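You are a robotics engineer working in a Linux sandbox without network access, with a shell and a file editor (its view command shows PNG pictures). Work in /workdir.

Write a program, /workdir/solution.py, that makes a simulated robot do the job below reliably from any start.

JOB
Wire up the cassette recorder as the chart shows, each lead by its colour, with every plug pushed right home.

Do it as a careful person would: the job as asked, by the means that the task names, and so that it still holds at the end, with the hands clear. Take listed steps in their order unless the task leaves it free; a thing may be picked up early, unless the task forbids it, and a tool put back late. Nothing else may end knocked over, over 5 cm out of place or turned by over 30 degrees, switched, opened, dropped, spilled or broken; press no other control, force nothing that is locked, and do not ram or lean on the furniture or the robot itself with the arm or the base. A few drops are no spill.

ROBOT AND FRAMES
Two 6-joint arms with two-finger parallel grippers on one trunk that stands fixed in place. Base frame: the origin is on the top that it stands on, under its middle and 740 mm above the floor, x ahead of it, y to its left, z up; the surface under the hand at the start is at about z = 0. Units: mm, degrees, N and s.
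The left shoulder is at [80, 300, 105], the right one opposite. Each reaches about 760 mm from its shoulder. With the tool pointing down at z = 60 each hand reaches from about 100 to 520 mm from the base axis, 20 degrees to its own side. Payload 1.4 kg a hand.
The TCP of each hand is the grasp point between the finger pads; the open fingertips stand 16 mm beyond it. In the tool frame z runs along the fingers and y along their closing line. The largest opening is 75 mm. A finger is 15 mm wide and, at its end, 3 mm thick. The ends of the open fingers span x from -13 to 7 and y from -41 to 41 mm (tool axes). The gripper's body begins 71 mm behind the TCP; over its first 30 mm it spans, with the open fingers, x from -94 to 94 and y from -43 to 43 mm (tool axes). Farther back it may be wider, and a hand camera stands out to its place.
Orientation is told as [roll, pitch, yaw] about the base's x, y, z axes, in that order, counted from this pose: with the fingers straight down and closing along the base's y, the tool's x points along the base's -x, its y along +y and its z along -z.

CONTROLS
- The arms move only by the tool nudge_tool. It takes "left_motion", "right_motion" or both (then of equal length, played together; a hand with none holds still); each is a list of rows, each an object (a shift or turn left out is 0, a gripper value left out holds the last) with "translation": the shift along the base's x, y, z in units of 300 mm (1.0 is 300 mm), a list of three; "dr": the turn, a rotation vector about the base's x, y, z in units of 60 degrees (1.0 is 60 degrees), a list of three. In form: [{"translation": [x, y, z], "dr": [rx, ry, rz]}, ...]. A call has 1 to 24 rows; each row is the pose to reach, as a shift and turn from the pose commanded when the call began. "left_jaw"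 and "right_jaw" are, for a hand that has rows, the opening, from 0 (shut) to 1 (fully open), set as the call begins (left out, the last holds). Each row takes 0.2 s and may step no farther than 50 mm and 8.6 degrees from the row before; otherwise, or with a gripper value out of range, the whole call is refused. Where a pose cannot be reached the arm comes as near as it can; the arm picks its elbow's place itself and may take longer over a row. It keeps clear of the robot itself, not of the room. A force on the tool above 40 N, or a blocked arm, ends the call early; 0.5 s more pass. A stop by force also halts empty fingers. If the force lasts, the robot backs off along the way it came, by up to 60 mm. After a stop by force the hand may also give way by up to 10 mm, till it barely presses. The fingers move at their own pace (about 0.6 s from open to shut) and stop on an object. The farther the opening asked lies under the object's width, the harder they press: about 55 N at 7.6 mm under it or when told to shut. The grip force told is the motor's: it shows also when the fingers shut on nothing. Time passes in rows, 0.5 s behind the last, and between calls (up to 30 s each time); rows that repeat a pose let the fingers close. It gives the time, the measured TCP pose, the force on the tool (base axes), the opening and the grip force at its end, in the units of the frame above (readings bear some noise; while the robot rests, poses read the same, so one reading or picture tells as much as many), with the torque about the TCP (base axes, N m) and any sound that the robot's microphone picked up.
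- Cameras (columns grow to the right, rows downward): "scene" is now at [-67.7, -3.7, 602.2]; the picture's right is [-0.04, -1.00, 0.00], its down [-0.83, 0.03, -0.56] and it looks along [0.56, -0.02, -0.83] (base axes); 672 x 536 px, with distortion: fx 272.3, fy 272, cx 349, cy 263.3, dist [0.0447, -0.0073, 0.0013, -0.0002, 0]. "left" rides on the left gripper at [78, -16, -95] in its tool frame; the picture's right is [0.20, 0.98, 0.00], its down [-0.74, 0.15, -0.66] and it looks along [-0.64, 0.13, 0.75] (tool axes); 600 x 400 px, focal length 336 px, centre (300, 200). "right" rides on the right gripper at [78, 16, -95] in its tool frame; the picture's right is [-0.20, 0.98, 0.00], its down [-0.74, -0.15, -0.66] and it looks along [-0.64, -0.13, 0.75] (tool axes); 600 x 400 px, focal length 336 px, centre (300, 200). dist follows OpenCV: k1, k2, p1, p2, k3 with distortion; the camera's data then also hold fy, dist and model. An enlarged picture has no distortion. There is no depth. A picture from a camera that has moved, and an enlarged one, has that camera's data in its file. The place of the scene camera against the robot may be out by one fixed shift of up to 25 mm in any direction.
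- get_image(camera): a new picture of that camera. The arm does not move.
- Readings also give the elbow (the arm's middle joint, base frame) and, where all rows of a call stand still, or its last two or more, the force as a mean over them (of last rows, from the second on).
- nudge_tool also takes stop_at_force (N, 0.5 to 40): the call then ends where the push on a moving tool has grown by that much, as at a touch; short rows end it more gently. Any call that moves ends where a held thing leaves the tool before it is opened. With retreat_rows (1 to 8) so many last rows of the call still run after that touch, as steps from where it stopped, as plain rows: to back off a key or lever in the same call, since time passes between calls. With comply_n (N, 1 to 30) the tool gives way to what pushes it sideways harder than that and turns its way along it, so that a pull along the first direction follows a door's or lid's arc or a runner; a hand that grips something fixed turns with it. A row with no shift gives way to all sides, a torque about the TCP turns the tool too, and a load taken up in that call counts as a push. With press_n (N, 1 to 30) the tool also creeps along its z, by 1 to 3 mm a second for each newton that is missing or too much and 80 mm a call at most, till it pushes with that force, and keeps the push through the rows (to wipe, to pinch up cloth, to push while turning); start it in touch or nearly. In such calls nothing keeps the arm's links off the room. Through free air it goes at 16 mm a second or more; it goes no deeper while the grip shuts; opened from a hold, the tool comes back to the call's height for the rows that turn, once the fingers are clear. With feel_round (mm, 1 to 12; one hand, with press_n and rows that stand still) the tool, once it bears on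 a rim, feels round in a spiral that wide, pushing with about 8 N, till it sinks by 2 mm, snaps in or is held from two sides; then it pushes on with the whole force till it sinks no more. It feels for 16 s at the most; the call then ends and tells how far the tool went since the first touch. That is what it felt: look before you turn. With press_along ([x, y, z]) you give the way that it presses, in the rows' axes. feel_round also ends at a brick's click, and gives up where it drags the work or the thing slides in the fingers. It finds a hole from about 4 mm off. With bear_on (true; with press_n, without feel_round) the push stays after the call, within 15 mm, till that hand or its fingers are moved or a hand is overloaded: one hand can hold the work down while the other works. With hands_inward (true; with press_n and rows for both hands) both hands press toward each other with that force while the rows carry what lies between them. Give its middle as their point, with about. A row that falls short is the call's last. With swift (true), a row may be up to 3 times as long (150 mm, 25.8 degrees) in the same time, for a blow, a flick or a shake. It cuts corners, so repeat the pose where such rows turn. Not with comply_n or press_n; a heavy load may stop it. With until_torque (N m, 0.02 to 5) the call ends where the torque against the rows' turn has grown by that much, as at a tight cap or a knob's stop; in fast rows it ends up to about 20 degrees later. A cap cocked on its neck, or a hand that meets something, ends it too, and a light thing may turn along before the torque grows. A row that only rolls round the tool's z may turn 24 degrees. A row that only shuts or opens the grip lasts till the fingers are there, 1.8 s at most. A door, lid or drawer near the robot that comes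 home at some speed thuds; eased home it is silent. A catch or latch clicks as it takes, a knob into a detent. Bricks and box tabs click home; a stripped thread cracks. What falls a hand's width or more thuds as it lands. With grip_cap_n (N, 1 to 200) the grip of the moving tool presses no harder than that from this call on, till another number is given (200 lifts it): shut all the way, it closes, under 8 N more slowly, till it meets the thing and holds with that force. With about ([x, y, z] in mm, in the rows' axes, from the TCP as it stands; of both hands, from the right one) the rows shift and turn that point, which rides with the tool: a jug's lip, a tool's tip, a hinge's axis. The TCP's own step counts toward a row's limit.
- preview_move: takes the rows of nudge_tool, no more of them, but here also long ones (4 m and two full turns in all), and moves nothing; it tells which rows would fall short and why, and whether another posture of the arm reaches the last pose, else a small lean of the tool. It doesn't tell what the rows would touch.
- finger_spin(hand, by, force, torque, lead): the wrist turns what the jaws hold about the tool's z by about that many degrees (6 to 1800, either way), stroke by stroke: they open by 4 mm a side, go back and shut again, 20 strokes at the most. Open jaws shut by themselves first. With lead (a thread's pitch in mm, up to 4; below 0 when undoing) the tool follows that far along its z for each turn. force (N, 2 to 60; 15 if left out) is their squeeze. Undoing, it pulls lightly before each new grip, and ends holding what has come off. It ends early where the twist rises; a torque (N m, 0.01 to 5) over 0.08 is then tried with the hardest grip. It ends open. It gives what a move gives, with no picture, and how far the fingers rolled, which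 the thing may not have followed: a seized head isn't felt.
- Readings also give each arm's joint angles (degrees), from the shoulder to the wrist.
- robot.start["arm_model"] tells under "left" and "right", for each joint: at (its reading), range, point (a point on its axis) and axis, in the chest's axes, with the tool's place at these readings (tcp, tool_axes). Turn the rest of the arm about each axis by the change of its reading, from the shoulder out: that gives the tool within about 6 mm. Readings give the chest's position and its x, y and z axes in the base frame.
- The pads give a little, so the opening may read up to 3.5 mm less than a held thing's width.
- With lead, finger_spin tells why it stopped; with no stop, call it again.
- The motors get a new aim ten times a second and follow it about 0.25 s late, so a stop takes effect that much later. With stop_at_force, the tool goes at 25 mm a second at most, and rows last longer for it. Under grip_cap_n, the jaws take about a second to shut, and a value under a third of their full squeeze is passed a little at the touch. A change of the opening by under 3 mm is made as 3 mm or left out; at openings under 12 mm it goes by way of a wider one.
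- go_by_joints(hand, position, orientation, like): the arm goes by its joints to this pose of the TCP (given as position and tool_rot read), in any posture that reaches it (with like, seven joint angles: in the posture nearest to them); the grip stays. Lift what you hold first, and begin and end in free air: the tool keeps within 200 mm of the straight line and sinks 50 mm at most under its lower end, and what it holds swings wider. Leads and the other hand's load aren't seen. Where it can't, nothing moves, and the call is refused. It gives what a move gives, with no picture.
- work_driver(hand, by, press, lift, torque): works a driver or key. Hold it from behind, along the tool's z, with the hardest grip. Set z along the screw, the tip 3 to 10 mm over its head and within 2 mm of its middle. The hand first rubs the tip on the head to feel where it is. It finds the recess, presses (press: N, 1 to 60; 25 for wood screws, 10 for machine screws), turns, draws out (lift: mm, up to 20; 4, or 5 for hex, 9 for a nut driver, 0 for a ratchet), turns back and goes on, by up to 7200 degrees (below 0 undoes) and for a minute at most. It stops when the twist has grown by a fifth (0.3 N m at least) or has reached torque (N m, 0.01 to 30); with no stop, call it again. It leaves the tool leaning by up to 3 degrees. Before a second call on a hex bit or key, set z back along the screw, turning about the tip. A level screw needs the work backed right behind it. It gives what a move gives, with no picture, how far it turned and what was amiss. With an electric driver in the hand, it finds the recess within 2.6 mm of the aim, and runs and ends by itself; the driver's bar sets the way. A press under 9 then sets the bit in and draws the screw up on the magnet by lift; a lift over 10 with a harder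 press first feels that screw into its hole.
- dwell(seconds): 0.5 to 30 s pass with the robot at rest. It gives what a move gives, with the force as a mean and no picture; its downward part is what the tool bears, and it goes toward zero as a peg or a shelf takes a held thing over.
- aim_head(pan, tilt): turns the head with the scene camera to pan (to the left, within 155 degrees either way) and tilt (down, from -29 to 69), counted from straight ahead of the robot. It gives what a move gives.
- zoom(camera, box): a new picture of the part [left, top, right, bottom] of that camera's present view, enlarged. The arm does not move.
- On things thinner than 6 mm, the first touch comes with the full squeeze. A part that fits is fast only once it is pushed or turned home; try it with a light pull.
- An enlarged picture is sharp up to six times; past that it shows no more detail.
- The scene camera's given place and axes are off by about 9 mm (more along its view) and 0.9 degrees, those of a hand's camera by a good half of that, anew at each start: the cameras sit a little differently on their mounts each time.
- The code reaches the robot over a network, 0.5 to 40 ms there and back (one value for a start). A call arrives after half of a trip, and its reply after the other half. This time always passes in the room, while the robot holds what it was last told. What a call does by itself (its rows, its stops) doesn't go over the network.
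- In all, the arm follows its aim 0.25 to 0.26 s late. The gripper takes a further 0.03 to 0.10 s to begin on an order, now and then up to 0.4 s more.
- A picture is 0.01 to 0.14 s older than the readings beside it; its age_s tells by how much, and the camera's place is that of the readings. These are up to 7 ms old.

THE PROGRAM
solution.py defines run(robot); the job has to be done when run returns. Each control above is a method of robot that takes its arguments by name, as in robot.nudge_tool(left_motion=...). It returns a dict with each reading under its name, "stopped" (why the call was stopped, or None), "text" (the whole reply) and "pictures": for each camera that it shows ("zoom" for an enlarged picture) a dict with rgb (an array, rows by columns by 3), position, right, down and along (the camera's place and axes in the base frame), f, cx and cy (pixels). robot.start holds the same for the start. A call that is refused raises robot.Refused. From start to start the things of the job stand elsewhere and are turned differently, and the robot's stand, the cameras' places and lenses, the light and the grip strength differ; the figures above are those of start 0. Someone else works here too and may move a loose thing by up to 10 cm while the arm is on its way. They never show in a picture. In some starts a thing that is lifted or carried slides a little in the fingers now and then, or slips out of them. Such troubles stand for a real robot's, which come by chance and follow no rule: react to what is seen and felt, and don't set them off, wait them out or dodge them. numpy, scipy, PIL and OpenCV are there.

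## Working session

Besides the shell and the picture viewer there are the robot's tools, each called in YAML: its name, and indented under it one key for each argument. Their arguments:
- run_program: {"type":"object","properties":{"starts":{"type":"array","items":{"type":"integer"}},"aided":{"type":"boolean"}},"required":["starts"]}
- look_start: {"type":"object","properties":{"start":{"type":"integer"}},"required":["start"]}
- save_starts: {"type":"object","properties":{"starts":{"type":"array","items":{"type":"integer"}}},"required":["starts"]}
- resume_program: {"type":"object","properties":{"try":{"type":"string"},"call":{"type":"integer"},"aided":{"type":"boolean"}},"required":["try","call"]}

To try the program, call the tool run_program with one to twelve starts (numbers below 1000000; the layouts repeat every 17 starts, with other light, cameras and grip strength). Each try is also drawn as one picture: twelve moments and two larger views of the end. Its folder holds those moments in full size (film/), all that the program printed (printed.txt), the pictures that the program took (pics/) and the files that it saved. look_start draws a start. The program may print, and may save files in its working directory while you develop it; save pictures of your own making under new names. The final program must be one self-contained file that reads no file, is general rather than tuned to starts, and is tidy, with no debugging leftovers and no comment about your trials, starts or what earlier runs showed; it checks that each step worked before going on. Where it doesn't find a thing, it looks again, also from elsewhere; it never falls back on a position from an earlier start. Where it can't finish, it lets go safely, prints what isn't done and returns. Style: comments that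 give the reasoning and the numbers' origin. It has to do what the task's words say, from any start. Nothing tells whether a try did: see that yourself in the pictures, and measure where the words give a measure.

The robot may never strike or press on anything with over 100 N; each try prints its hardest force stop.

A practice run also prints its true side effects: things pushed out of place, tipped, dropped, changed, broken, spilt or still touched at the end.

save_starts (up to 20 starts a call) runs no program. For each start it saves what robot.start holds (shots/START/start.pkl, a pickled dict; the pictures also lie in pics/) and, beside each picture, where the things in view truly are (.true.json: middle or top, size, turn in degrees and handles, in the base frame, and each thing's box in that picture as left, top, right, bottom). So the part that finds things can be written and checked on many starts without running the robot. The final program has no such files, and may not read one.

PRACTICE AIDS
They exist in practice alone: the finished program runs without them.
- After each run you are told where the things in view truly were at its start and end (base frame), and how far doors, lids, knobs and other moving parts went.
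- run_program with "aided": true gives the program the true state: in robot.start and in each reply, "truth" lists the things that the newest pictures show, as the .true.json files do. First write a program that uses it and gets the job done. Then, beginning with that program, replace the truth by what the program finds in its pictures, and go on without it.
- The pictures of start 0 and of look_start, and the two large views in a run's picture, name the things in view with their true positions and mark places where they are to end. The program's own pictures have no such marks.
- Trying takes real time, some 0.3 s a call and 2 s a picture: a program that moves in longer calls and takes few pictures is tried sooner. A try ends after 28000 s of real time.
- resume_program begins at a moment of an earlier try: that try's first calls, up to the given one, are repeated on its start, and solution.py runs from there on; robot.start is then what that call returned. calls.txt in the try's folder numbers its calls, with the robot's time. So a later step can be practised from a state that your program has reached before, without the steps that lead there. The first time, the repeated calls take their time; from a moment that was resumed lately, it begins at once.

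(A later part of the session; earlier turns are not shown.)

```bash
cd /workdir && cat src/p5_hand.py src/p6_table.py | head -c 29500
```

```text
# One finger's outline as the hand's camera sees it, in the tool frame with y from its inner face:
# down the outer edge, across the tip and up the front edge, which flares forward.
FINGER = np.array([[6, 11.8, -20], [6, 7.6, -10], [6, 5.8, 0], [6, 4.2, 9], [6, 3.1, 16], [6, 0, 16],
                   [-4.5, 0, 16], [-13.6, 0, 6], [-22.8, 0, -6]])


def camera_offset(view, width):
    """How far a hand's camera sits off its given place, by the fingers in its view (tool frame)."""
    shares = (np.arange(5)[:, None, None] + 0.5) / 5
    steps = np.diff(FINGER, axis=0)
    points = (FINGER[:-1] + shares * steps + width / 2 * Y).reshape(-1, 3)
    along = np.tile(unit(steps), (5, 1))
    points, along = np.r_[points, points * [1, -1, 1]], np.r_[along, along * [1, -1, 1]]
    normal = unit(view.project(points + along) - view.project(points))[:, ::-1] * [1, -1]

    def scorer(gap):
        image = np.log(cv2.GaussianBlur(view.rgb, (0, 0), gap / 2) + 20)

        def score(shifts):
            pixels = view.project(points - shifts[:, None])
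            step = sample(image, pixels + gap * normal) - sample(image, pixels - gap * normal)
            return np.tanh(np.linalg.norm(step, axis=-1) / 0.5).mean(-1)
        return score
    millimetre = view.f / 130  # in pixels, at the fingers' distance
    sideways, depths = np.arange(-14, 14.1, 0.8), np.arange(-18, 18.1, 2)
    shifts = np.array(list(itertools.product(sideways, sideways, depths))) @ view.pose.R.T
    rough, fine = shifts[scorer(0.8 * millimetre)(shifts).argmax()], scorer(0.3 * millimetre)
    best = minimize(lambda shift: -fine(shift[None])[0], rough, method="Nelder-Mead",
                    options={"initial_simplex": rough + 0.7 * np.eye(4, 3, -1), "xatol": 0.03})
    return best.x, -best.fun


def behind_fingers(points, eye, width):
    """Which points (tool frame) the fingers hide from that place."""
    rays = points[:, None] + np.arange(0.5, 60)[:, None] * unit(eye - points)[:, None]
    x, y, z = rays[..., 0], abs(rays[..., 1]) - width / 2, rays[..., 2]
    thick = np.interp(z, FINGER[:5, 2], FINGER[:5, 1])
    return ((y > 0.3) & (y < thick) & (z < 16) & (x < 6) & (x > -4.5 - 0.9 * (16 - z))).any(1)


def fit_held(view, colour, guess):
    """The pose of a plug between the fingers, from a view of its back and a rough pose, all in the
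    tool frame; and how well it matched.  The flat pads leave it free only to slide and to pitch."""
    points, along, _ = plug_edges(colour, guess.inv()(view.pose.p), 0.8)
    clear = ~behind_fingers(guess(points), view.pose.p, 2 * RADIUS)
    points, along = points[clear] + BODY * X, along[clear]
    back = guess(-BODY * X)
    sight = back - view.pose.p
    normal = unit(view.project(guess(points + along - BODY * X)) - view.project(guess(points - BODY * X)))
    normal = normal[:, ::-1] * [1, -1]
    # The slides: along the line of sight, sideways and up.  The pitch is about the body's back.
    slides = np.array([unit(sight), Y, guess.R[:, 2]])

    def scorer(width, weights):
        gap = width * view.f / np.linalg.norm(sight)
        image = np.log(cv2.GaussianBlur(view.rgb, (0, 0), 0.6 * gap) + 20)
        used = weights > 0

        def score(shifts, pitch):
            turned = points[used] @ (turn(pitch * Y) @ guess.R).T
            pixels = view.project(back + (shifts @ slides)[:, None] + turned)
            step = sample(image, pixels + gap * normal[used]) - sample(image, pixels - gap * normal[used])
            edge = np.tanh(np.linalg.norm(step, axis=-1) / 0.3) @ weights[used] / weights.sum()
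            # It lies midway between the pads, and about as the table held it under the fingertips, but
            # its cable may have raised its back.
            moved = shifts @ slides
            unlikely = 0.003 * (moved @ guess.R[:, 2]) ** 2 + (0.001 if pitch < 0 else 0.0004) * pitch ** 2
            return edge - 0.02 * (back + moved)[:, 1] ** 2 - unlikely
        return score
    rear = (abs(points[:, 0]) < 1.5) * 1.0
    shifts = np.array(list(itertools.product(np.arange(-15, 9.1, 1.5), np.arange(-2, 2.1, 0.25),
                                             np.arange(-5, 5.1, 0.25))))
    shift = shifts[scorer(0.25, rear)(shifts, 0).argmax()]
    score = scorer(0.15, np.where(points[:, 0] > BODY - 1.5, 2.0, 1.0))
    pitch = max(np.arange(-12, 12.1, 0.4), key=lambda pitch: score(shift[None], pitch)[0])
    start = np.r_[shift, pitch]
    best = minimize(lambda x: -score(x[None, :3], x[3])[0], start, method="Nelder-Mead",
                    options={"initial_simplex": start + np.eye(5, 4, -1) * [1.5, 0.15, 0.15, 0.5], "xatol": 0.02})
    R = turn(best.x[3] * Y) @ guess.R
    return Pose(R, back + best.x[:3] @ slides + BODY * R[:, 0]), -best.fun


class Hand:
    """An arm in the rack frame, with its readings put right by what its camera sees."""

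    def __init__(self, robot, side):
        self.robot, self.side, self.arm = robot, side, Arm(robot, side)
        self.out = 1 if side == "left" else -1  # the way along y that is its own side
        self.lens = View.of(robot.start["pictures"][side])
        self.mount = self.arm.read.inv() @ self.lens.pose
        self.base = Pose(np.eye(3), np.zeros(3))  # the base frame in the rack frame
        self.faces = None
        self.looks = []  # each look's pose as read, and the error: true less read, a turn and a shift

    def error(self, pose):
        """The readings' error as the look nearest to that pose showed it, and the doubt in it (mm):
        the joints' play, and the error's drift of about 5 mm for every 100 mm of way."""
        if not self.looks:
            return Pose(np.eye(3), np.zeros(3)), 15.0
        ways = [np.linalg.norm(at.p - pose.p) + 3 * np.linalg.norm(rotvec(at.R @ pose.R.T))
                for at, _ in self.looks]
        # The play shifts from move to move, so the last look counts if it was anywhere near.
        best = -1 if ways[-1] < min(ways) + 40 else int(np.argmin(ways))
        return self.looks[best][1], min(2.5 + 0.05 * ways[best], 12)

    @property
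    def pose(self):
        read = self.base @ self.arm.read
        error = self.error(read)[0]
        return Pose(error.R @ read.R, read.p + error.p)

    @property
    def holding(self):
        return self.arm.jaw == 0 and self.arm.width > 2

    @property
    def holding_body(self):
        return self.holding and abs(self.arm.width - 11.7) < 1.2  # what a plug reads as between its flats

    def aim_for(self, pose):
        """The command that brings the tool to that true pose."""
        error = self.error(pose)[0]
        return self.base.inv() @ Pose(error.R.T @ pose.R, pose.p - error.p)

    def reaches(self, poses):
        return self.arm.reaches([self.aim_for(pose) for pose in poses])

    def go(self, pose, step=30.0, jaw=None):
        self.arm.move(self.aim_for(pose), step, jaw)

    def settle(self, pose, step=30.0):
        self.arm.settle(self.aim_for(pose), step)

    def set_jaw(self, jaw, squeeze=200):
        """Open or shut the jaws, with that force at the most, and wait the second that they may take."""
        self.arm.send([self.arm.aim] * 5, jaw, grip_cap_n=squeeze)

    def picture(self, box=None):
        """A view of the hand's camera, with the pose that it is believed to have."""
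        if box is None:
            picture = self.robot.get_image(camera=self.side)["pictures"][self.side]
        else:
            picture = self.robot.zoom(camera=self.side, box=box)["pictures"]["zoom"]
        return View.of(picture).at(self.pose @ self.mount)

    def close_up(self, point, half_width):
        """An enlarged view about a point of the rack frame, that wide (mm) to each side."""
        box = zoom_box(self.lens.at(self.pose @ self.mount), point, half_width)
        return self.picture(box)

    def calibrate(self):
        """Put the camera's given place right by the open fingers.  Gives how well they matched."""
        view = self.close_up(self.pose.p, 62)
        shift, score = camera_offset(view.at(self.mount), self.arm.width)
        self.mount = Pose(self.mount.R, self.mount.p + shift)
        return score

    def sighted(self):
        """The tool's true pose by the devices' fronts, or None if they weren't found."""
        camera = self.faces.locate(self.picture(), self.error(self.base @ self.arm.read)[1])
        DBG('look', None, None, (self.side, self.pose.p, len(self.faces.good), camera and (camera @ self.mount.inv()).p - self.pose.p), quiet=bool(camera))
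        return camera and camera @ self.mount.inv()

    def look(self):
        """Put the readings right by the devices' fronts.  Tells whether they were found."""
        tool, read = self.sighted(), self.base @ self.arm.read
        if tool:
            self.looks.append((tool, Pose(tool.R @ read.R.T, tool.p - read.p)))
        return bool(tool)

    def held(self, colour, guess):
        """The pose in the tool frame of the plug in the fingers, or None if none is held squarely."""
        view = self.close_up(self.pose(guess(-20 * X)), 24).at(self.mount)
        plug, score = fit_held(view, colour, guess)
        back = view.project(plug([(-BODY, y, z) for y in range(-4, 5, 2) for z in range(-4, 5, 2)]))
        # The hand's camera sets its own exposure, so it doesn't tell black from white.
        gaps = tint_gaps(sample(view.rgb, back))
        own = gaps[colour if colour in TINTS else "grey"]
        share = np.mean(own <= np.min([gap for name, gap in gaps.items() if name != "table"], 0))
        DBG('held', (view, colour), plug, (plug.p @ tool_axes(46, 0).T, round(rotvec(plug.R @ tool_axes(46, 0))[1], 1), round(float(score), 2), round(float(share), 2), self.arm.width))
        # Good holds score 0.5 to 0.8.  A plug at the very tips of the fingers would fold under the push.
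        moved = guess.inv() @ plug
        square = moved.p[2] > -3 and abs(rotvec(moved.R)[1]) < 8
        return plug if self.holding_body and score > 0.41 and share > 0.4 and square else None

    def pushing(self, pose, point, force, way=X):
        """The command with which the tool, held at that pose, pushes a point of its own that way."""
        aim = self.aim_for(pose)
        return self.arm.strained(aim, aim(point), force * aim.R @ pose.R.T @ way)

    def park(self, wider=0):
        """From above the devices' tops up and aside, where the arm hides nothing from the scene camera."""
        wide = np.clip(self.out * self.base.inv()(310 * self.out * Y)[1], 350, 470) + wider
        arm, goal = self.arm, Pose(tool_axes(55, 10 * self.out), [290, wide * self.out, 280])
        # Leaning far near the shoulder, the arm would meet itself: then it goes by way of an upright pose.
        upright = Pose(tool_axes(10, 0), [*arm.read.p[:2], 230])
        for path in ([goal], [upright, goal], [upright, Pose(upright.R, goal.p), goal]):
            try:
                if arm.reaches(path):
                    return arm.send(path + [goal])
            except Stopped:
                pass
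        raise GiveUp(f"the {self.side} arm could not be parked")


def zoom_box(camera, point, half_width):
    """The box of a camera's picture that shows that much (mm) to each side of a point."""
    size = np.array(camera.rgb.shape[1::-1])
    depth = max((np.asarray(point) - camera.pose.p) @ camera.pose.R[:, 2], 1)
    half = np.clip(camera.f * half_width / depth, size[0] / 12, size[0] / 2) * size / size[0]
    centre = np.clip(camera.project(point), half, size - half)
    return np.r_[centre - half, centre + half].astype(int).tolist()


def scene_zoom(robot, camera, point, half_width):
    """An enlarged scene picture about a point of the frame in which the camera is given."""
    box = zoom_box(camera, point, half_width)
    return View.of(robot.zoom(camera="scene", box=box)["pictures"]["zoom"]).at(camera.pose)


# ---------------------------------------------------------------- what lies on the table

# The chart's sockets for each lead, counted from the left.
WIRING = {"blue": (0, 3), "white": (1, 4), "red": (2, 5), "yellow": (6, 9), "black": (7, 10), "green": (8, 11)}
COLOUR = {socket: colour for colour, pair in WIRING.items() for socket in pair}
PARTNER = {socket: sum(pair) - socket for pair in WIRING.values() for socket in pair}
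TABLE_GRID = Grid([-12, 540, 8], -Y, -X, (1080, 330), 1.0)
CABLE = 300.0  # a lead's length between its strain reliefs


def gripper_points(jaw):
    """Points on the gripper's hull in the tool frame.  The flare's slope was found by touch."""
    points = []
    for z in np.arange(16, -101, -6.0):
        share = min((16 - z) / 80, 1)
        half = np.interp(z, [-64, -20, 16], [45, jaw / 2 + 11.8, jaw / 2 + 3])
        points += itertools.product(np.linspace(-4.5 - 90 * share, 6 + 30 * share, 6), (-half, 0, half), [z])
    points += itertools.product((57, 99), (-37, 0, 37), (-116, -80))  # the camera
    points += itertools.product((-40, 0, 40), (-40, 0, 40), (-130, -160, -190))  # the wrist
    return np.array(points)


def in_socket(socket, gap=0.0):
    return Pose(np.eye(3), SOCKETS[socket] - gap * X)


def lead_points(one, other):
    """Points along a lead whose plugs have these poses, from one's front to the other's.  The cable is
    stiff enough to form a bow, and from a socket it sinks to the table within about 130 mm."""
    t = np.linspace(0, 1, 60)[:, None]
    ends = [plug(-(BODY + RELIEF) * X) for plug in (one, other)]
    inward, bows = (ends[1] - ends[0]) / 5, np.arange(20, 300, 8.0)[:, None, None]
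    knots = [ends[0], ends[0] - bows * one.R[:, 0] + inward, ends[1] - bows * other.R[:, 0] - inward, ends[1]]
    paths = sum(weight * t ** k * (1 - t) ** (3 - k) * knots[k] for k, weight in enumerate((1, 3, 3, 1)))
    path = paths[abs(np.linalg.norm(np.diff(paths, axis=1), axis=2).sum(1) - CABLE).argmin()]
    share = np.maximum(1 - CABLE * t / 130, 0)
    path[:, 2:] = ends[0][2] * share + ends[1][2] * share[::-1]
    body = np.arange(0, -BODY - RELIEF, -5)[:, None] * X
    return np.vstack([one(body), path, other(body[::-1])])


class Table:
    """The plugs, cables and other things as the scene camera's views show them (rack frame)."""

    def __init__(self, views):
        self.camera = views[0]
        image, seen = TABLE_GRID.paint(views)
        seen[0] = False  # beyond the grid's first row lies the devices' board
        # In warm light the black lead looks like shaded wood, so the table's tint sets the white balance.
        wood = np.median(image[:200, 200:-200], (0, 1))
        gain = np.clip(((wood[1] + 12) * np.exp(np.insert(TINTS["table"], 1, 0)) - 12) / wood, 0.8, 1.25)
        image *= gain
        views = [View(view.rgb * np.float32(gain), view.f, view.centre, view.pose) for view in views]
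        # Glare and shade turn patches of the table grey, but unlike a lead they have no sharp contrast.
        around = cv2.medianBlur(np.clip(image, 0, 255).astype(np.uint8), 41)
        contrast = np.linalg.norm(np.log((image + 12) / (around + 12.0)), axis=-1)
        # What is much wider than a plug is something else: a box, a book or one of the arms.
        other = ((likeness(image, "table") < 0.5) & seen).astype(np.uint8)
        bulk = cv2.morphologyEx(other, cv2.MORPH_OPEN, np.ones((25, 25), np.uint8))
        self.bulk = cv2.dilate(bulk, np.ones((15, 15), np.uint8))
        weight = np.clip((contrast - 0.3) / 0.25, 0, 1).astype(np.float32) * (seen & (self.bulk == 0))
        self.likes = {colour: likeness(image, colour) * weight for colour in WIRING}
        self.gaps = {}  # for each socket with its plug in it, how far that stands off
        self.loose = {}  # for the other sockets, where their plugs lie
        self.pitches = {}  # and how far these are tipped
        for socket, colour in COLOUR.items():
            gap = fit_seated(views, colour, socket)
            if gap is not None:
                self.gaps[socket] = gap
                # Seen from above, the seated plug lies over the table too.
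                ends = self.flattened(in_socket(socket, gap)([0 * X, -(BODY + RELIEF) * X]))
                cv2.line(self.likes[colour], *TABLE_GRID.pixel(ends).astype(int).tolist(), 0, 14)
        # These maps lack the thin fringes in which one colour mixes with the table's into another.
        self.solid = {colour: cv2.medianBlur(like, 5) for colour, like in self.likes.items()}
        for colour, pair in WIRING.items():
            self.find_loose(views, colour, [socket for socket in pair if socket not in self.gaps])
        self.leads = {pair: self.trace(colour, pair) for colour, pair in WIRING.items()}
        self.image = image  #DBG

    def flattened(self, points):
        return self.camera.hit(self.camera.project(points), 2, TABLE_GRID.origin[2])

    def find_loose(self, views, colour, sockets):
        if not sockets:
            return
        # Where another cable crosses a plug, the plug is taken to go on underneath.
        like, others = self.likes[colour], np.max([self.solid[c] for c in WIRING if c != colour], 0)
        like = np.maximum(like, cv2.dilate(like, np.ones((5, 5), np.uint8)) * others)
        fits = []
        for rough, guess in plug_guesses(like, TABLE_GRID)[:5]:
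            pose, fine = fit_lying(views, colour, guess)
            # A lead lies before its own sockets; far aside, a match is more likely some other thing's edge.
            aside = abs(pose.p[1] - SOCKET_Y[list(WIRING[colour])].mean())
            fits.append((rough + 2 * fine - max(aside - 180, 0) / 150, pose))
        fits.sort(key=lambda fit: -fit[0])
        DBG('lying', None, None, (colour, len(sockets), [round(float(f[0]), 2) for f in fits]), quiet=True)
        # Plugs score from 1.4 to 2.6, even under a cable; the bends of a cable mostly stay under 1.
        plugs = [pose for score, pose in fits if score > 1.0][:len(sockets)]
        if len(plugs) == 1:
            sockets = sorted(sockets, key=lambda socket: abs(SOCKET_Y[socket] - plugs[0].p[1]))
        # The left plug takes the left socket, so that the lead isn't twisted.
        for socket, plug in zip(sockets, sorted(plugs, key=lambda plug: -plug(-BODY * X)[1])):
            fits = {pitch: fit_lying(views, colour, plug, pitch) for pitch in range(0, 31, 6)}
            self.pitches[socket] = max(fits, key=lambda pitch: fits[pitch][1])
            self.loose[socket] = fits[self.pitches[socket]][0]

    def trace(self, colour, pair):
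        """Points on a lead as it is seen, each at the height that its bow should have there."""
        bow = lead_points(*(self.loose.get(socket, in_socket(socket)) for socket in pair))
        points = TABLE_GRID.point(2 * np.argwhere(self.solid[colour][::2, ::2] > 0.5)[:, ::-1])
        for socket, plug in self.loose.items():
            if socket not in pair:  # other plugs' pins and highlights look white
                x, y, _ = plug.inv()(points).T
                points = points[(abs(x + 10) > 28) | (abs(y) > 7.5)]
        gaps = np.linalg.norm(points[:, None] - self.flattened(bow), axis=2)
        near = gaps.min(1) < 70
        points = self.camera.hit(self.camera.project(points[near]), 2, bow[gaps[near].argmin(1), 2:])
        return np.vstack([points, bow[:10], bow[-10:]])

    def crossings(self):
        """Pairs of loose plugs (upper, lower) whose cables cross so that the upper one should go first.
        Crossing near its end it would be carried along; and where the two have to change sides, the
        lower one would wind the cables round each other.  The lower cable is cut in two in the picture."""
        def stretch(socket, length):
            seed, cable = np.zeros(TABLE_GRID.shape, np.uint8), pieces[COLOUR[socket]] > 0
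            cv2.circle(seed, TABLE_GRID.pixel(self.loose[socket](-BODY * X)).astype(int).tolist(), 2, 1, -1)
            return ndimage.binary_dilation(seed & cable, np.ones((3, 3)), length, cable)
        pieces = {colour: ndimage.label(solid > 0.35, np.ones((3, 3)))[0] for colour, solid in self.solid.items()}
        half, pairs = int(CABLE / 2 + RELIEF), []
        for upper, lower in itertools.permutations(self.loose, 2):
            apart = self.loose[upper].p[1] - self.loose[lower].p[1]
            if COLOUR[upper] != COLOUR[lower] and abs(apart) < half:
                over = ndimage.binary_dilation(stretch(upper, half if apart * (upper - lower) > 0 else 90), iterations=4)
                cut = len(set(pieces[COLOUR[lower]][over]) - {0}) > 1
                if cut and (over & stretch(lower, half)).any():
                    pairs.append((upper, lower))
        return pairs

    def clearance(self, tool, jaw, own=None):
        """How far the gripper at that pose keeps from the devices, the plugs in them and other things."""
        points = tool(gripper_points(jaw))
        boxes = [((0, low, 0), (400, high, top)) for low, high, top in FACES]
        boxes += [((-12, -343, 0), (400, 333, BOARD_TOP))]
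        boxes += [((8, -190, 0), (55, -146, 200)), ((65, -999, 0), (400, 999, 999))]  # microphone, chart
        boxes += [((-12, 350, 0), (400, 999, 250)), ((-12, -999, 0), (400, -360, 250))]  # not looked at
        boxes += [(SOCKETS[socket] - [BODY + 4 + gap, RADIUS, RADIUS], SOCKETS[socket] + [0, RADIUS, RADIUS])
                  for socket, gap in self.gaps.items() if socket != own]
        low, high = np.array(boxes, float).transpose(1, 0, 2)[:, :, None]
        aside = points[(points[:, 2] < 200) & (abs(points[:, 1]) > 350) & (points[:, 0] > -230)]
        if len(aside) and sample(self.bulk, TABLE_GRID.pixel(aside)).any():
            return 0.0
        return np.linalg.norm(np.maximum(np.maximum(low - points, points - high), 0), axis=-1).min()


# ---------------------------------------------------------------- the order of the plugs
# The leads overlap, so each connected cable comes to lie across plugs that are still loose, and the
# fingers would catch it along with them.  The factors below were fitted to pictures of such leads.

def cover(plug, points, slope=1.0):
    """From 0 to 1, how much a lead with these points lies over a plug or in the way of the fingers."""
    x, y, z = plug.inv()(points).T
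    # The fingers come down behind x = -10 and slope up to the rear at 45 degrees.  Ahead of them only
    # what lies on the plug itself matters.
    lengthwise = np.maximum(-31 - slope * np.maximum(z, 0) - x, x - np.where(z > 15, -10, 12))
    sideways = abs(y) - np.where(x < -10, 12, 5)
    return np.exp(-np.hypot(np.maximum(lengthwise, 0), np.maximum(sideways, 0)).min() / 7)


def tethered(socket, x, y):
    """A plug at that place as the cable's spring turns it when the other end is in its socket."""
    side = np.sign(socket - PARTNER[socket])
    apart = side * (SOCKET_Y[PARTNER[socket]] - y)
    return lying(x, y, side * (45 + 0.727 * x - 0.415 * apart - 0.0025 * x * apart))


def dragged(socket, plug):
    """Where a plug comes to lie when the other end is put into its socket, to about 7 mm."""
    side, (x, y, _) = np.sign(socket - PARTNER[socket]), plug.p
    apart = side * (SOCKET_Y[PARTNER[socket]] - y)
    ahead, closer = 22.7 - 0.1 * x - 0.3 * min(apart, 100), 0.2 * x + 0.07 * apart - 3
    return tethered(socket, min(x + ahead, -26), y + side * closer)


def relaid(loose, socket, x, y):
    """The loose plugs after one of them has been laid at that place."""
    other = PARTNER[socket]
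    if other not in loose or socket not in loose:
        # A cable that others hold out of its own bow keeps most of that bend.
        bend = yaw_of(loose[socket]) - yaw_of(tethered(socket, *loose[socket].p[:2])) if socket in loose else 0
        return {**loose, socket: lying(x, y, yaw_of(tethered(socket, x, y)) + np.clip(0.7 * wrap(bend), -40, 40))}
    # Both ends swing round as one goes ahead, and they splay as they are drawn apart.
    dx, dy, _ = [x, y, 0] - loose[socket].p
    swing = 0.37 * dx * np.sign(socket - other)
    return {**loose, socket: lying(x, y, yaw_of(loose[socket]) + swing + 0.24 * dy),
            other: lying(*loose[other].p[:2], yaw_of(loose[other]) + swing - 0.24 * dy)}


class Outlook:
    """Foresees how hard each loose plug is to take once certain sockets (done) have been served."""

    def __init__(self, loose, leads):
        self.loose, self.leads = loose, leads
        self.pose, self.bow, self.cover = map(functools.cache, (self.pose, self.bow, self.cover))

    def pose(self, socket, done):
        if socket in done or socket not in self.loose:
            return in_socket(socket)
        return dragged(socket, self.loose[socket]) if done else self.loose[socket]

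    def bow(self, pair, done):
        return lead_points(*(self.pose(socket, done) for socket in pair))

    def in_the_way(self, socket, pair, done=frozenset()):
        """The points of a lead that may hinder this plug.  Of its own lead, those of the far end."""
        if socket in pair:
            return self.bow(pair, done)[::1 if socket == pair[0] else -1][32:]
        return self.bow(pair, done) if done or pair not in self.leads else self.leads[pair]

    def around(self, socket):
        return np.vstack([self.in_the_way(socket, pair) for pair in WIRING.values()])

    def cover(self, socket, done, pair, pair_done):
        return cover(self.pose(socket, done), self.in_the_way(socket, pair, pair_done))

    def covered(self, socket, done=frozenset()):
        own = done & {PARTNER[socket]}
        return sum(self.cover(socket, own, pair, done & set(pair)) for pair in WIRING.values())

    def risk(self, socket, done=frozenset()):
        """A plug that lies across, up against the board or at the arms' near limit may need moving too."""
        plug = self.pose(socket, done & {PARTNER[socket]})
        across = np.interp(abs(yaw_of(plug)), [35, 80], [0, 0.6])
        placed = np.interp(plug.p[0], [-130, -95, -40, -25], [0.2, 0, 0, 0.3])
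        return min(self.covered(socket, done), 1.3) + across + placed

    def total(self, order):
        return sum(self.risk(socket, frozenset(order[:k])) for k, socket in enumerate(order))

    def orders(self):
        """For each plug that might go first, the least risk of the whole job and the order with it."""
        def starting_with(socket, done):
            risk, order = best(done | {socket})
            return risk + self.risk(socket, done), (socket,) + order

        @functools.cache
        def best(done):
            return min((starting_with(socket, done) for socket in self.loose if socket not in done), default=(0, ()))
        return [starting_with(socket, frozenset()) for socket in self.loose]
```

```bash
cd /workdir && sed -n 1,260p src/p7_job.py
```

```text
# ---------------------------------------------------------------- the job

# With less lean the fingers' flare meets the devices' top edges before a plug is home; from 50
# degrees on the camera would meet the table.
LEAN = 46.0
JAW = 21.0  # 4.5 mm of play to each side of a plug, yet narrow enough to pass between cables
HIGH = 150.0  # the TCP's height on its way, over the devices' tops
PINCH = 4.0  # N; a plug in this grip turns and slides under a few newtons
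PUSH = 32.0  # N; plugs need up to about 25
STEPS = 40  # twelve plugs, and some to be moved aside or tried again


def raised(pose, height):
    return Pose(pose.R, pose.p + height * Z)


def overhead(pose):
    return Pose(pose.R, [*pose.p[:2], HIGH])


def grip_at(along, lean, flip=0):
    """The tool in a plug's frame, with its fingertips that far along and level with the underside."""
    R = tool_axes(lean, flip)
    corners = np.array([[6, 0, 16], [-4.5, 0, 16]]) @ R.T
    return Pose(R, along * X - corners.mean(0) * [1, 1, 0] - (RADIUS + corners[:, 2].min()) * Z)


def takings(plug, along):
    """A plug as the fingers hold it after closing that far along, and the opening that they need.
    Closing 35 degrees askew, which spares the wrist, they turn the plug square to themselves."""
    for skew, jaw in ((0, JAW), (-35 * np.sign(yaw_of(plug)), JAW + 10)):
        yaw = yaw_of(plug) + skew
        yield lying(*(plug(along * X) - along * heading(yaw))[:2], yaw), jaw


ALONG = -17.5  # on the body's back half, which leaves the front clear of the devices
GRIP = grip_at(ALONG, LEAN)


class Job:
    def __init__(self, robot):
        self.robot = robot
        self.hands = [Hand(robot, "left"), Hand(robot, "right")]
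        self.table = self.outlook = None
        self.misses = []  # where attempts on loose plugs failed: (colour, place)
        self.spots = []  # where plugs were laid down: (socket, place)
        self.drawn = []  # where cables were taken to draw a plug back: (socket, place)
        self.presses = [0] * len(SOCKETS)  # how often each seated plug was taken again
        self.moves = [0] * len(SOCKETS)  # how often each plug was moved aside since it was last tried
        self.carried = None  # the grip on a plug that is off the table and out of its socket

    def prepare(self):
        for hand in self.hands:
            hand.calibrate()
            x, y, _ = hand.arm.read.p
            hand.arm.move(Pose(tool_axes(20, 0), [min(x, 300), y, 170]))
            hand.park()
        for pan in (0, -12, 12):
            self.robot.aim_head(pan=pan, tilt=52)
            camera = View.of(self.robot.get_image(camera="scene")["pictures"]["scene"])
            pose = find_rack([scene_zoom(self.robot, camera, [370, y, 20], 250) for y in (280, -40, -340)])
            if pose:
                views = [scene_zoom(self.robot, camera.at(pose), [0, y, 65], 150) for y in (235, 0, -235)]
                pose = refine_scene_pose(views, pose)
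            if pose:
                break
        else:
            raise GiveUp("the devices were not found")
        self.camera = camera.at(pose)
        faces = Faces([view.at(pose) for view in views])
        rack = camera.pose @ pose.inv()
        for hand in self.hands:
            hand.faces, hand.base = faces, Pose(turn(rotvec(rack.R) * Z), rack.p * [1, 1, 0]).inv()
            # The scene camera may be out by 25 mm, so each hand first looks from well away.
            for y in (130, 60, 200):
                pose = Pose(tool_axes(LEAN, 0), [-90, y * hand.out, 100])
                if hand.reaches([overhead(pose), pose]):
                    hand.go(overhead(pose), step=45)
                    hand.go(pose)
                    hand.look()
                    hand.go(overhead(pose))
                if hand.looks:
                    break
            else:
                raise GiveUp(f"the {hand.side} hand's camera did not find the devices")
            hand.park()

    def survey(self):
        for again in (False, True):
            views = [scene_zoom(self.robot, self.camera, [-128, y, 10], 175) for y in (375, 125, -125, -375)]
            self.table = Table(views)
            self.outlook = Outlook(self.table.loose, self.table.leads)
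            if len(self.table.gaps) + len(self.table.loose) == len(SOCKETS) or again:
                break
            for hand in self.hands:  # an arm or its shadow may hide a plug
                hand.park(wider=80)
        DBG('table', self.table, None, None)

    def proud(self):
        """The sockets whose plugs aren't home.  Home plugs read up to 0.4 mm, rarely more, and those
        short of their detent 3 mm or more; what lies between is settled by one more press."""
        return [socket for socket, gap in self.table.gaps.items() if gap > (1.5 if self.presses[socket] else 0.7)]

    def work(self):
        self.prepare()
        self.survey()
        for _ in range(STEPS):
            if not (any(self.press_again(socket) for socket in self.proud()) or self.next_plug()):
                break
            self.survey()

    def undone(self):
        return [f"the {COLOUR[socket]} plug is not home in {name}" for socket, name in enumerate(SOCKET_NAMES)
                if not self.table or socket not in self.table.gaps or socket in self.proud()]

    # ------------------------------------------------------------ choosing

    def failures(self, socket, plug):
        return sum(colour == COLOUR[socket] and np.linalg.norm(place - plug.p) < 20 for colour, place in self.misses)

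    def hand_for(self, poses, hands=None, own=None, jaw=JAW):
        """The hand that can come down to each of these poses in turn without meeting anything."""
        if min(pose.R[1, 1] for pose in poses) < np.cos(np.radians(130)):  # as far as the wrist rolls
            return None
        if min(self.table.clearance(raised(pose, z), jaw, own) for pose in poses for z in (0, 30, 60)) < 3:
            return None
        side = np.mean([self.hands[0].base.inv()(pose.p)[1] for pose in poses])
        for hand in hands or self.hands[::1 if side > 0 else -1]:
            path = [overhead(poses[0])]
            # Each pose is asked for 8 mm nearer to the robot as well, to leave room for corrections.
            for pose in poses:
                path += [raised(pose, 60), pose, Pose(pose.R, pose.p - 8 * X), raised(pose, 60)]
            if hand.reaches(path + [overhead(poses[-1])]):
                return hand
        return None

    def carrier(self, socket, plug):
        """The hand that can take a plug as it lies and bring it to the socket."""
        return self.hand_for([plug @ GRIP, in_socket(socket, 26) @ GRIP]) if abs(yaw_of(plug)) < 85 else None

    def next_plug(self):
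        """Connect the plug that leaves the others lying best, or first move one that is, or would
        come to be, under a cable.  Tells whether there was anything to try."""
        outlook = self.outlook
        failed = {socket: self.failures(socket, plug) for socket, plug in outlook.loose.items()}
        uppers, lowers = np.reshape(self.table.crossings(), (-1, 2)).T
        extra = {s: 0.25 * failed[s] + 0.7 * (s in lowers) - 0.7 * (s in uppers) for s in failed}
        DBG('cross', None, None, (uppers, lowers), quiet=not len(uppers))
        for risk, order in sorted(outlook.orders(), key=lambda option: option[0] + extra[option[1][0]]):
            socket, plug = order[0], outlook.loose[order[0]]
            if failed[socket] >= 8:
                continue
            for taken, jaw in takings(plug, ALONG):
                hand = self.carrier(socket, taken)
                if hand or outlook.covered(socket) > 0.5:  # wider jaws would catch the cable beside it
                    break
            DBG('plan', None, None, (COLOUR[socket], plug.p, round(yaw_of(plug)), socket, hand and (hand.side if jaw == JAW else hand.side.upper()), round(float(outlook.covered(socket)), 2), int(failed[socket]), order, round(float(risk), 2)))
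            # After two failures, too, the plug is taken another way and laid elsewhere.
            hard = outlook.covered(socket) > 0.9 and self.moves[socket] < 2 or failed[socket] % 3 == 2
            if (hard or not hand) and self.move_aside(socket, order, risk + 0.5 if hand else np.inf):
                return True
            if not hand and self.draw_back(socket):
                return True
            if hand:
                for k, other in enumerate(order[1:], 1):
                    then = min(outlook.risk(other, frozenset(order[:n])) for n in (1, k))
                    if then > max(0.6, outlook.risk(other) + 0.2) and not self.moves[other]:
                        # Carried over a cable that lies on its own, it would twist the two together.
                        if other not in lowers and self.move_aside(other, order, risk - 0.3):
                            return True
                self.moves[socket] = 0
                self.attempt(self.connect, hand, socket, plug, taken, jaw)
                return True
        # A plug that isn't seen may lie on the board, under the sockets.
        return any(self.draw_back(socket) for socket in COLOUR if socket not in self.table.gaps)

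    def free_spots(self, socket, plug, order, worst=np.inf, least_way=0):
        """Poses on the table from which the plug could be connected in that order with less than the
        worst risk for the whole job: the best first, and 20 mm apart."""
        other, spots = self.outlook.pose(PARTNER[socket], frozenset()), []
        leads = {pair: points for pair, points in self.table.leads.items() if socket not in pair}
        for x, apart in itertools.product(range(-50, -126, -15), range(40, 201, 10)):
            y = other.p[1] + apart * np.sign(PARTNER[socket] - socket)
            way = np.linalg.norm(plug.p[:2] - [x, y])
            if way < least_way or abs(y) > 345:
                continue
            outlook = Outlook(relaid(self.table.loose, socket, x, y), leads)
            spot = outlook.loose[socket]
            # Its cable comes to lie over the others; over one that hangs close behind, it tips the plug.
            risk = outlook.total(order) + cover(spot, outlook.around(socket), slope=3) / 2
            tried = sum(s == socket and np.linalg.norm(place - spot.p) < 20 for s, place in self.spots)
            if risk < worst:
                spots.append((risk + way / 300 + 0.2 * (tried + self.failures(socket, spot)), spot))
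        kept = []
        for _, spot in sorted(spots, key=lambda pair: pair[0]):
            if all(np.linalg.norm(spot.p - better.p) > 20 for better in kept):
                kept.append(spot)
                if self.carrier(socket, spot):
                    yield spot

    def other_grips(self, socket, plug):
        """Ways to take a plug only to move it: a hand, the plug as the fingers will turn it, the grip
        and the opening.  The fingers may stand steeper, and close wherever the other leads leave room,
        down to the strain relief."""
        around = self.outlook.around(socket)[:, :2]

        def hindered(along):
            return np.exp(-np.linalg.norm(around - plug(along * X)[:2], axis=1).min() / 15) + abs(along + 15) / 100
        places = np.roll(sorted((-15, -6, -23, -33), key=hindered), -(self.failures(socket, plug) // 3))
        for along in places:
            ways = itertools.product(takings(plug, along), (25, LEAN, 0, -25), (0, 180), self.hands)
            for (taken, jaw), lean, flip, hand in ways:
                grip = grip_at(along, lean, flip)
                if self.hand_for([taken @ grip], [hand], jaw=jaw):
                    yield hand, taken, grip, jaw

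    def move_aside(self, socket, order, worst):
        """Lay a plug in a better place, if there is one."""
        plug = self.table.loose[socket]
        spots = list(itertools.islice(self.free_spots(socket, plug, order, worst, least_way=18), 4))
        for hand, taken, grip, jaw in itertools.islice(self.other_grips(socket, plug), 6 if spots else 0):
            # Where the wrist can't turn the plug all the way, it turns it by half.
            for spot, share in itertools.product(spots, (0, 0.5)):
                goal = lying(*spot.p[:2], yaw_of(spot) + share * (yaw_of(taken) - yaw_of(spot)))
                if self.hand_for([taken @ grip, goal @ grip], [hand]):
                    DBG('shift', None, None, (socket, hand.side, plug.p[:2], round(yaw_of(plug)), goal.p[:2], round(yaw_of(goal)), round(grip(16 * Z)[0]), rotvec(grip.R @ TOOL_DOWN)[1:].round(), jaw))
                    self.moves[socket] += 1
                    self.attempt(self.shift, hand, socket, plug, taken, grip, jaw, goal)
                    return True
        return False

    def draw_back(self, socket):
        """Draw a plug that the fingers can't get at away from the devices by its cable."""
        plug, around = self.outlook.pose(socket, frozenset()), self.outlook.around(socket)[:, :2]
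        back, points = plug(-(BODY + RELIEF) * X)[:2], self.table.leads[WIRING[COLOUR[socket]]][:-20, :2]
        points = points[np.linalg.norm(points - middle(plug)[:2], axis=1) > BODY]
        ways = np.linalg.norm(points - back, axis=1)
        room = np.linalg.norm(points[:, None] - around, axis=2).min(1).clip(0, 18)
        tried = [np.linalg.norm(points - place[:2], axis=1) < 15 for s, place in self.drawn if s == socket]
        merit = np.where((ways > 12) & (ways < 110), room - ways / 25 - 8 * np.sum(tried, 0), -np.inf)
        for _ in range(8 if len(tried) < 4 else 0):
            if not np.isfinite(merit.max(initial=-np.inf)):
                break
            near = np.linalg.norm(points - points[merit.argmax()], axis=1) < 10
            merit[near], place = -np.inf, points[near].mean(0)
            along, ahead = np.linalg.svd(points[near] - place)[2][0], unit(back - place)
            yaw = np.degrees(np.arctan2(*(along * np.sign(along @ ahead))[::-1]))
            cable, goal = lying(*place, yaw), lying(*place - 45 * unit(ahead + [1, 0]), yaw)
            for lean, flip in itertools.product((25, 0, -25), (0, 180)):
                grip = grip_at(0, lean, flip)
                hand = self.hand_for([cable @ grip, goal @ grip])
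                if hand:
                    DBG('draw', None, None, (socket, hand.side, place, round(yaw), goal.p[:2], lean, flip, round(room[near].max())))
                    self.drawn.append((socket, place))
                    self.attempt(self.drag, hand, socket, plug, cable @ grip, goal @ grip)
                    return True
        return False

    def press_again(self, socket):
        """Press a proud plug; if that was tried, something is caught behind it, so take it out again."""
```

```bash
cd /workdir && sed -n 261,510p src/p7_job.py; cat dbg.py; cat mk.sh
```

```text
        plug = in_socket(socket, self.table.gaps[socket])
        hand = self.presses[socket] < 5 and self.hand_for([plug @ GRIP], own=socket)
        DBG('proud', None, None, (socket, hand and hand.side, self.presses[socket]))
        if hand:
            self.attempt(self.reseat, hand, socket, plug, self.presses[socket] % 2 == 1)
            self.presses[socket] += 1
        return bool(hand)

    # ------------------------------------------------------------ doing

    def attempt(self, action, hand, socket, plug, *details):
        """Do something with a plug, then let go and park the hand whatever came of it."""
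        self.carried = None
        try:
            done = action(hand, socket, plug, *details)
        except Stopped:
            done = False
        if not done:
            self.misses.append((COLOUR[socket], plug.p))
        try:
            if self.carried and hand.holding:
                self.lay_aside(hand, socket, plug)
        except Stopped:
            pass
        for _ in range(3):
            try:
                self.let_go(hand)
                break
            except Stopped:
                pass
        hand.park()

    def let_go(self, hand):
        """Open and rise away from the devices.  At its near limit the arm can only rise going forward."""
        hand.set_jaw(JAW + 4)
        for ahead in (-6, 0, 10, 20):
            pose = hand.pose.nudged([ahead, 0, 0, 0, 0, 0])
            first = raised(pose, 8 if ahead > 0 else 30)
            if hand.reaches([first, overhead(pose)]):
                break
        hand.go(first, step=15)
        hand.go(overhead(pose), step=45)

    def grasp(self, hand, pose, jaw=JAW, rise=0):
        """Shut the fingers at that pose, on something that may lie higher by that rise.  Tells whether
        they hold anything."""
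        hand.go(overhead(pose), step=45, jaw=jaw)
        seen = False
        for height in (70, 30):
            hand.settle(raised(pose, height))
            seen = hand.look() or seen
        # Turned far aside, the camera doesn't see the devices, and the fingers may be 4 mm farther out.
        doubt = 0 if seen else 4
        hand.arm.settle(hand.aim_for(raised(pose, 16 + doubt)), jaw=jaw + 2 * doubt)
        height = 14 + doubt
        if rise:
            hand.arm.creep([hand.aim_for(raised(pose, z)) for z in np.linspace(height, rise - 1, 10)])
            if self.flatten(hand, pose, rise):
                return hand.holding
            hand.set_jaw(jaw)
            height = rise
        # Aiming 4 mm under the table lays the fingertips on it with a few newtons.
        depth = 4 + doubt if pose.p[2] < SOCKET_Z else 0
        hand.arm.creep([hand.aim_for(raised(pose, z)) for z in np.linspace(height, -depth, 10)])
        DBG('down', None, None, ((hand.pose.p - pose.p) @ turn(yaw_of(Pose(pose.R @ turn(90 * Z).T, pose.p)) * Z + 90 * Z), hand.arm.force, seen))
        hand.set_jaw(0)
        DBG('width', None, None, hand.arm.width)
        return hand.holding

    def flatten(self, hand, pose, rise):
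        """Take a tipped plug, which would be held askew: pinched lightly and pressed on the table, it
        turns flat.  Tells whether the fingers met it."""
        hand.set_jaw(0, squeeze=PINCH)
        DBG('pinch', None, None, (round(rise, 1), round(hand.pose.p[2] - pose.p[2], 1), hand.arm.width, hand.arm.reply[hand.side + '_grasp_force']))
        if hand.arm.width < 10:
            return False
        for most in (10, 5, 2):  # N; at its near limit the arm can't be strained as far
            path = [hand.pushing(raised(pose, z), 16 * Z, force, -Z) for z, force in
                    zip(np.linspace(rise, -rise, 16).clip(0), np.linspace(0, 16, 16).clip(0, most))]
            if hand.arm.reaches(hand.arm.trembling(path, 1.0)):
                break
        hand.arm.creep(path)
        DBG('down', None, None, ((hand.pose.p - pose.p) @ turn(yaw_of(Pose(pose.R @ turn(90 * Z).T, pose.p)) * Z + 90 * Z), hand.arm.force, most))
        hand.set_jaw(0)
        hand.arm.send([hand.pushing(pose, 16 * Z, force, -Z) for force in np.linspace(most, 0, 5)])
        DBG('width', None, None, hand.arm.width)
        return True

    def lift(self, hand, socket, plug, grip, height):
        """Raise a plug, but first slide it out from under any cable or plug that it would hook."""
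        self.carried, around = grip, self.outlook.around(socket)

        def hooking(slide):
            x, y, _ = (plug.inv()(around) - slide).T
            gap = np.hypot(np.maximum(abs(x + 10) - 24, 0), y).min()  # from its axis, pin to relief
            return np.exp(-max(gap - 6, 0) / 6) + abs(slide[0]) / 150 + abs(slide[1]) / 80
        slides = np.array(list(itertools.product(range(-40, 31, 10), range(-30, 31, 10), [0])))
        for slide in sorted(slides, key=hooking)[:25]:
            pose = Pose(plug.R, plug(slide)) @ grip
            clear = plug(slide)[0] < -44 and self.table.clearance(pose, JAW) > 3
            if clear and hand.reaches([pose, raised(pose, height)]):
                break
        else:
            pose = plug @ grip
        DBG('slide', None, None, slide, quiet=not slide.any())
        hand.go(raised(pose, 4), step=8)
        hand.go(raised(pose, height), step=12)

    def put_down(self, hand, socket, spot):
        pose = spot @ self.carried
        self.spots.append((socket, spot.p))
        hand.go(Pose(pose.R, [*pose.p[:2], hand.pose.p[2]]), step=20)
        hand.settle(raised(pose, 16), step=10)
        hand.arm.creep([hand.aim_for(raised(pose, z)) for z in np.linspace(14, -1, 8)])
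        self.carried = None

    def lay_aside(self, hand, socket, plug):
        """Lay a plug that could not be connected on a free spot, to be taken afresh."""
        tool = hand.pose
        hand.go(Pose(tool.R, [min(tool.p[0], -65), *tool.p[1:]]), step=10)
        hand.go(Pose(tool.R, [*hand.pose.p[:2], 70]), step=15)
        spots = self.free_spots(socket, plug, [socket])
        spots = (spot for spot in spots if self.hand_for([spot @ self.carried], [hand]))
        spot = next(spots, lying(-75, tool.p[1], 0))
        DBG('aside', None, None, (socket, spot.p[:2], round(yaw_of(spot))))
        self.put_down(hand, socket, spot)

    def shift(self, hand, socket, plug, taken, grip, jaw, spot):
        # Wider than the plug's corners, the fingers have pinched a cable along with it.
        if not self.grasp(hand, taken @ grip, jaw) or hand.arm.width > 13.5 + jaw - JAW:
            return False
        self.lift(hand, socket, taken, grip, 40)
        self.put_down(hand, socket, spot)
        return True

    def drag(self, hand, socket, plug, start, end):
        if not self.grasp(hand, start) or hand.arm.width > 6.5:  # more than one cable
            return False
        hand.set_jaw(0, squeeze=PINCH)  # a cable that is held fast slips before it pulls on a socket
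        hand.go(raised(start, 4))
        hand.go(raised(end, 4), step=8)
        return True

    def connect(self, hand, socket, plug, taken, jaw):
        rise = tipped(self.table.pitches[socket])(-15 * X)[2]
        if not (self.grasp(hand, taken @ GRIP, jaw, rise) and hand.holding_body):
            return False
        # A plug with some way to go is carried over the cables that hang from the sockets.
        over, pin = 28 * (abs(plug.p[1] - SOCKET_Y[socket]) > 25), pin_size(COLOUR[socket])[0]
        self.lift(hand, socket, taken, GRIP, SOCKET_Z - RADIUS + over)
        held = GRIP.inv()
        hand.go(raised(in_socket(socket, pin + 22), over) @ GRIP, step=20)
        hand.look()
        for offset in ((0, 0), (0, 0), (0, 1.5), (0, -1.5), (1.5, 0), (-1.5, 0)):
            hand.settle(in_socket(socket, pin + 11) @ held.inv(), step=15)
            held = hand.held(COLOUR[socket], GRIP.inv())
            if not held or self.table.clearance(in_socket(socket) @ held.inv(), 2 * RADIUS) < 2:
                return False  # the plug was taken badly or has slid in the fingers
            seat = Pose(np.eye(3), SOCKETS[socket] + [0, *offset])
            if not self.line_up(hand, held, pin, seat):
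                return False
            if self.enter(hand, held, pin, seat):
                self.carried = None
                if self.push_home(hand, held, pin, socket) < pin - 5:
                    return True
                self.pull_out(hand, held, pin, socket, pin - 5)  # the pin bears on the hole's rim
                return False
        return False

    def line_up(self, hand, held, pin, seat):
        """Bring the pin's tip to 3 mm before the hole.  It fails where a cable holds the hand back."""
        hand.look()
        for n, start in enumerate((-9, -4, -4, -4, -4)):
            hand.arm.creep([hand.aim_for(Pose(seat.R, seat.p + (depth - pin) * X) @ held.inv())
                            for depth in np.linspace(start, -3, 8)])
            if not hand.look():
                return False
            DBG('line', None, None, hand.pose(held(pin * X)) - seat.p)
            # The hole's chamfer mostly still guides a pin that is 2.5 mm out.
            if np.linalg.norm((hand.pose(held(pin * X)) - seat.p)[1:]) < 1.2 + 0.3 * n:
                return True
            if n % 2:  # friction's lag fades in a second pass; what lasts is a cable's pull
                hand.arm.aim = hand.arm.read
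        return False

    def enter(self, hand, held, pin, seat):
        """Bring the pin into the hole with a few newtons.  Tells whether it went in."""
        def tool(depth):
            return Pose(seat.R, seat.p + (depth - pin) * X) @ held.inv()
        tip = held(pin * X)
        hand.arm.creep([hand.pushing(tool(depth), tip, max(depth, 0) / 2) for depth in np.linspace(-3, 7, 14)])
        reached = (hand.sighted() or hand.pose)(tip) - seat.p
        DBG('enter', None, None, (reached, hand.arm.force))
        # A pin that bears on the front reads up to 1.2 mm deep, and one in the hole 2 mm or more.
        if reached[0] > 1.8 and np.linalg.norm(reached[1:]) < 2.5:
            return True
        hand.arm.creep([hand.pushing(tool(depth), tip, min(depth, 0) / 5) for depth in np.linspace(5, -9, 10)])
        return False

    def push_home(self, hand, held, pin, socket):
        """Push harder step by step, till one step after the plug is seen home.  Gives the gap left."""
        home, tip = in_socket(socket) @ held.inv(), held(pin * X)
        log = []  #DBG
        force, gap = 4, pin
        while force < PUSH:
            was_home = gap < 1.5
            hand.arm.send([hand.pushing(home, tip, force + more) for more in (1, 2, 3, 4)])
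            force += 4
            if force >= 16:
                gap = -(hand.sighted() or hand.pose)(held.p)[0]
                log.append(f"{force}/{-hand.arm.force[0]:.0f}N:{gap:.1f}")  #DBG
            if was_home and not self.presses[socket] or -hand.arm.force[0] > 33:
                break
        DBG('push', None, None, ' '.join(log))
        hand.arm.send([hand.pushing(home, tip, eased) for eased in np.linspace(force, 2, 7)])
        return gap

    def pull_out(self, hand, held, pin, socket, gap):
        # With more than 11 N the wrist would spring down to the table as the plug comes free.
        gaps = np.r_[np.full(6, gap), np.linspace(gap, pin + 12, 12)]
        pulls = np.r_[np.linspace(2, 11, 6), np.linspace(11, 0, 12)]
        hand.arm.creep([hand.pushing(in_socket(socket, step) @ held.inv(), held(pin * X), -force)
                        for step, force in zip(gaps, pulls)])
        if (hand.sighted() or hand.pose)(held.p)[0] < -pin:
            self.carried = GRIP
        else:
            hand.go(in_socket(socket, gap) @ held.inv(), step=5)
        DBG('pull', None, None, (hand.pose(held.p), bool(self.carried)))

    def reseat(self, hand, socket, plug, pull):
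        if not (self.grasp(hand, plug @ GRIP) and hand.holding_body and hand.look()):
            return False
        held, pin = hand.pose.inv() @ plug, pin_size(COLOUR[socket])[0]
        if pull:
            self.pull_out(hand, held, pin, socket, -plug.p[0])
        else:
            self.push_home(hand, held, pin, socket)
        return True


def run(robot):
    job, reasons = Job(robot), []
    try:
        job.work()
    except GiveUp as reason:
        reasons.append(str(reason))
    except Stopped:
        reasons.append("an arm was stopped")
    reasons += job.undone()
    print(f"Not finished: {'; '.join(reasons)}." if reasons else "All six leads are plugged in and home.")


import pickle, sys
np.set_printoptions(precision=1, suppress=True, linewidth=200)
_N = [0]
_LOG = open('log.txt', 'w')
def DBG(tag, a, pose, info, quiet=False):
    _N[0] += 1
    name = f'd{_N[0]:04d}_{tag}'
    if tag == 'table':
        im = np.clip(a.image, 0, 255).astype(np.uint8).copy()
        for c, p in a.loose.items():
                cv2.arrowedLine(im, tuple(TABLE_GRID.pixel(p(-26 * X)).astype(int)), tuple(TABLE_GRID.pixel(p(14 * X)).astype(int)), (255, 0, 255), 1)
        for P in a.leads.values():
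            for q in TABLE_GRID.pixel(P[P[:, 2] > 12][::3]).astype(int): cv2.circle(im, tuple(q.tolist()), 0, (0, 255, 255))
        cv2.imwrite(name + '.jpg', im[:, :, ::-1])
        info = ('gaps', ' '.join(f'{k}:{v:.1f}' for k, v in sorted(a.gaps.items())), 'poses', ' '.join(f'{k}@{p.p[0]:.0f}/{p.p[1]:.0f}/{yaw_of(p):.0f}/{a.pitches[k]}' for k, p in sorted(a.loose.items())), 'loose', len(a.loose))
    elif tag == 'held':
        view, colour = (a.view, a.colour) if tag != 'held' else a
        ok, jpg = cv2.imencode('.png', np.clip(view.rgb, 0, 255).astype(np.uint8))
        pickle.dump((colour, jpg, view.f, view.centre, view.pose.R, view.pose.p, pose.R, pose.p), open(name + '.pkl', 'wb'))
    if not quiet or tag == 'lying':
        print(_N[0], tag, str(info).replace('array', '').replace('np.float64', '').replace("'", ''), file=_LOG, flush=True)
TEST = None
_run = run
def run(robot):
    if robot.start['time_s'] > 0.05:
        global find_rack, refine_scene_pose
        known = Pose(*pickle.load(open('/workdir/v/pose.pkl', 'rb')))
        find_rack, refine_scene_pose = (lambda views: known), (lambda views, pose: known)
        r = robot.get_image(camera='right'); l = robot.get_image(camera='left')
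        start = {**robot.start, **l, 'pictures': {'left': l['pictures']['left'], 'right': r['pictures']['right']}}
        if 'arm_model' not in start:
            start['arm_model'] = pickle.load(open('/workdir/shots/0/start.pkl', 'rb'))['arm_model']
        class R:
            def __getattr__(s, k): return getattr(robot, k)
        w = R(); w.start = start
        return _run(w)
    _run(robot)
#!/bin/bash
cat src/p*.py dbg.py > solution.py && python3 -m py_compile solution.py
```

```bash
cd /workdir && ls; ls shots | tr '\n' ' '; ls shots/0 shots/0/pics; ls -d */ | head -30; ls tries 2>/dev/null | tail -30
```

```text
__pycache__
dbg.py
dev.py
e.py
hv.py
kin.py
lg.sh
m0.py
m1.py
mk.sh
old_finger_fit.py
pics
pv.py
rs.py
runs
shots
sm.py
solution.py
src
src017
src019
src023
src025
src027
start0
t.py
t2.py
th.py
tile.py
trans.py
tv.py
v
vw.sh
x1.py
x2.py
x3.py
x4.py
x_block.py
xlib.py
xs.py
0 1 10 11 12 13 14 15 16 2 3 4 5 6 7 8 9 shots/0:
pics
start.pkl

shots/0/pics:
000_left.json
000_left.png
000_left.true.json
000_right.json
000_right.png
000_right.true.json
000_scene.json
000_scene.png
000_scene.true.json
__pycache__/
pics/
runs/
shots/
src/
src017/
src019/
src023/
src025/
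src027/
start0/
v/
```

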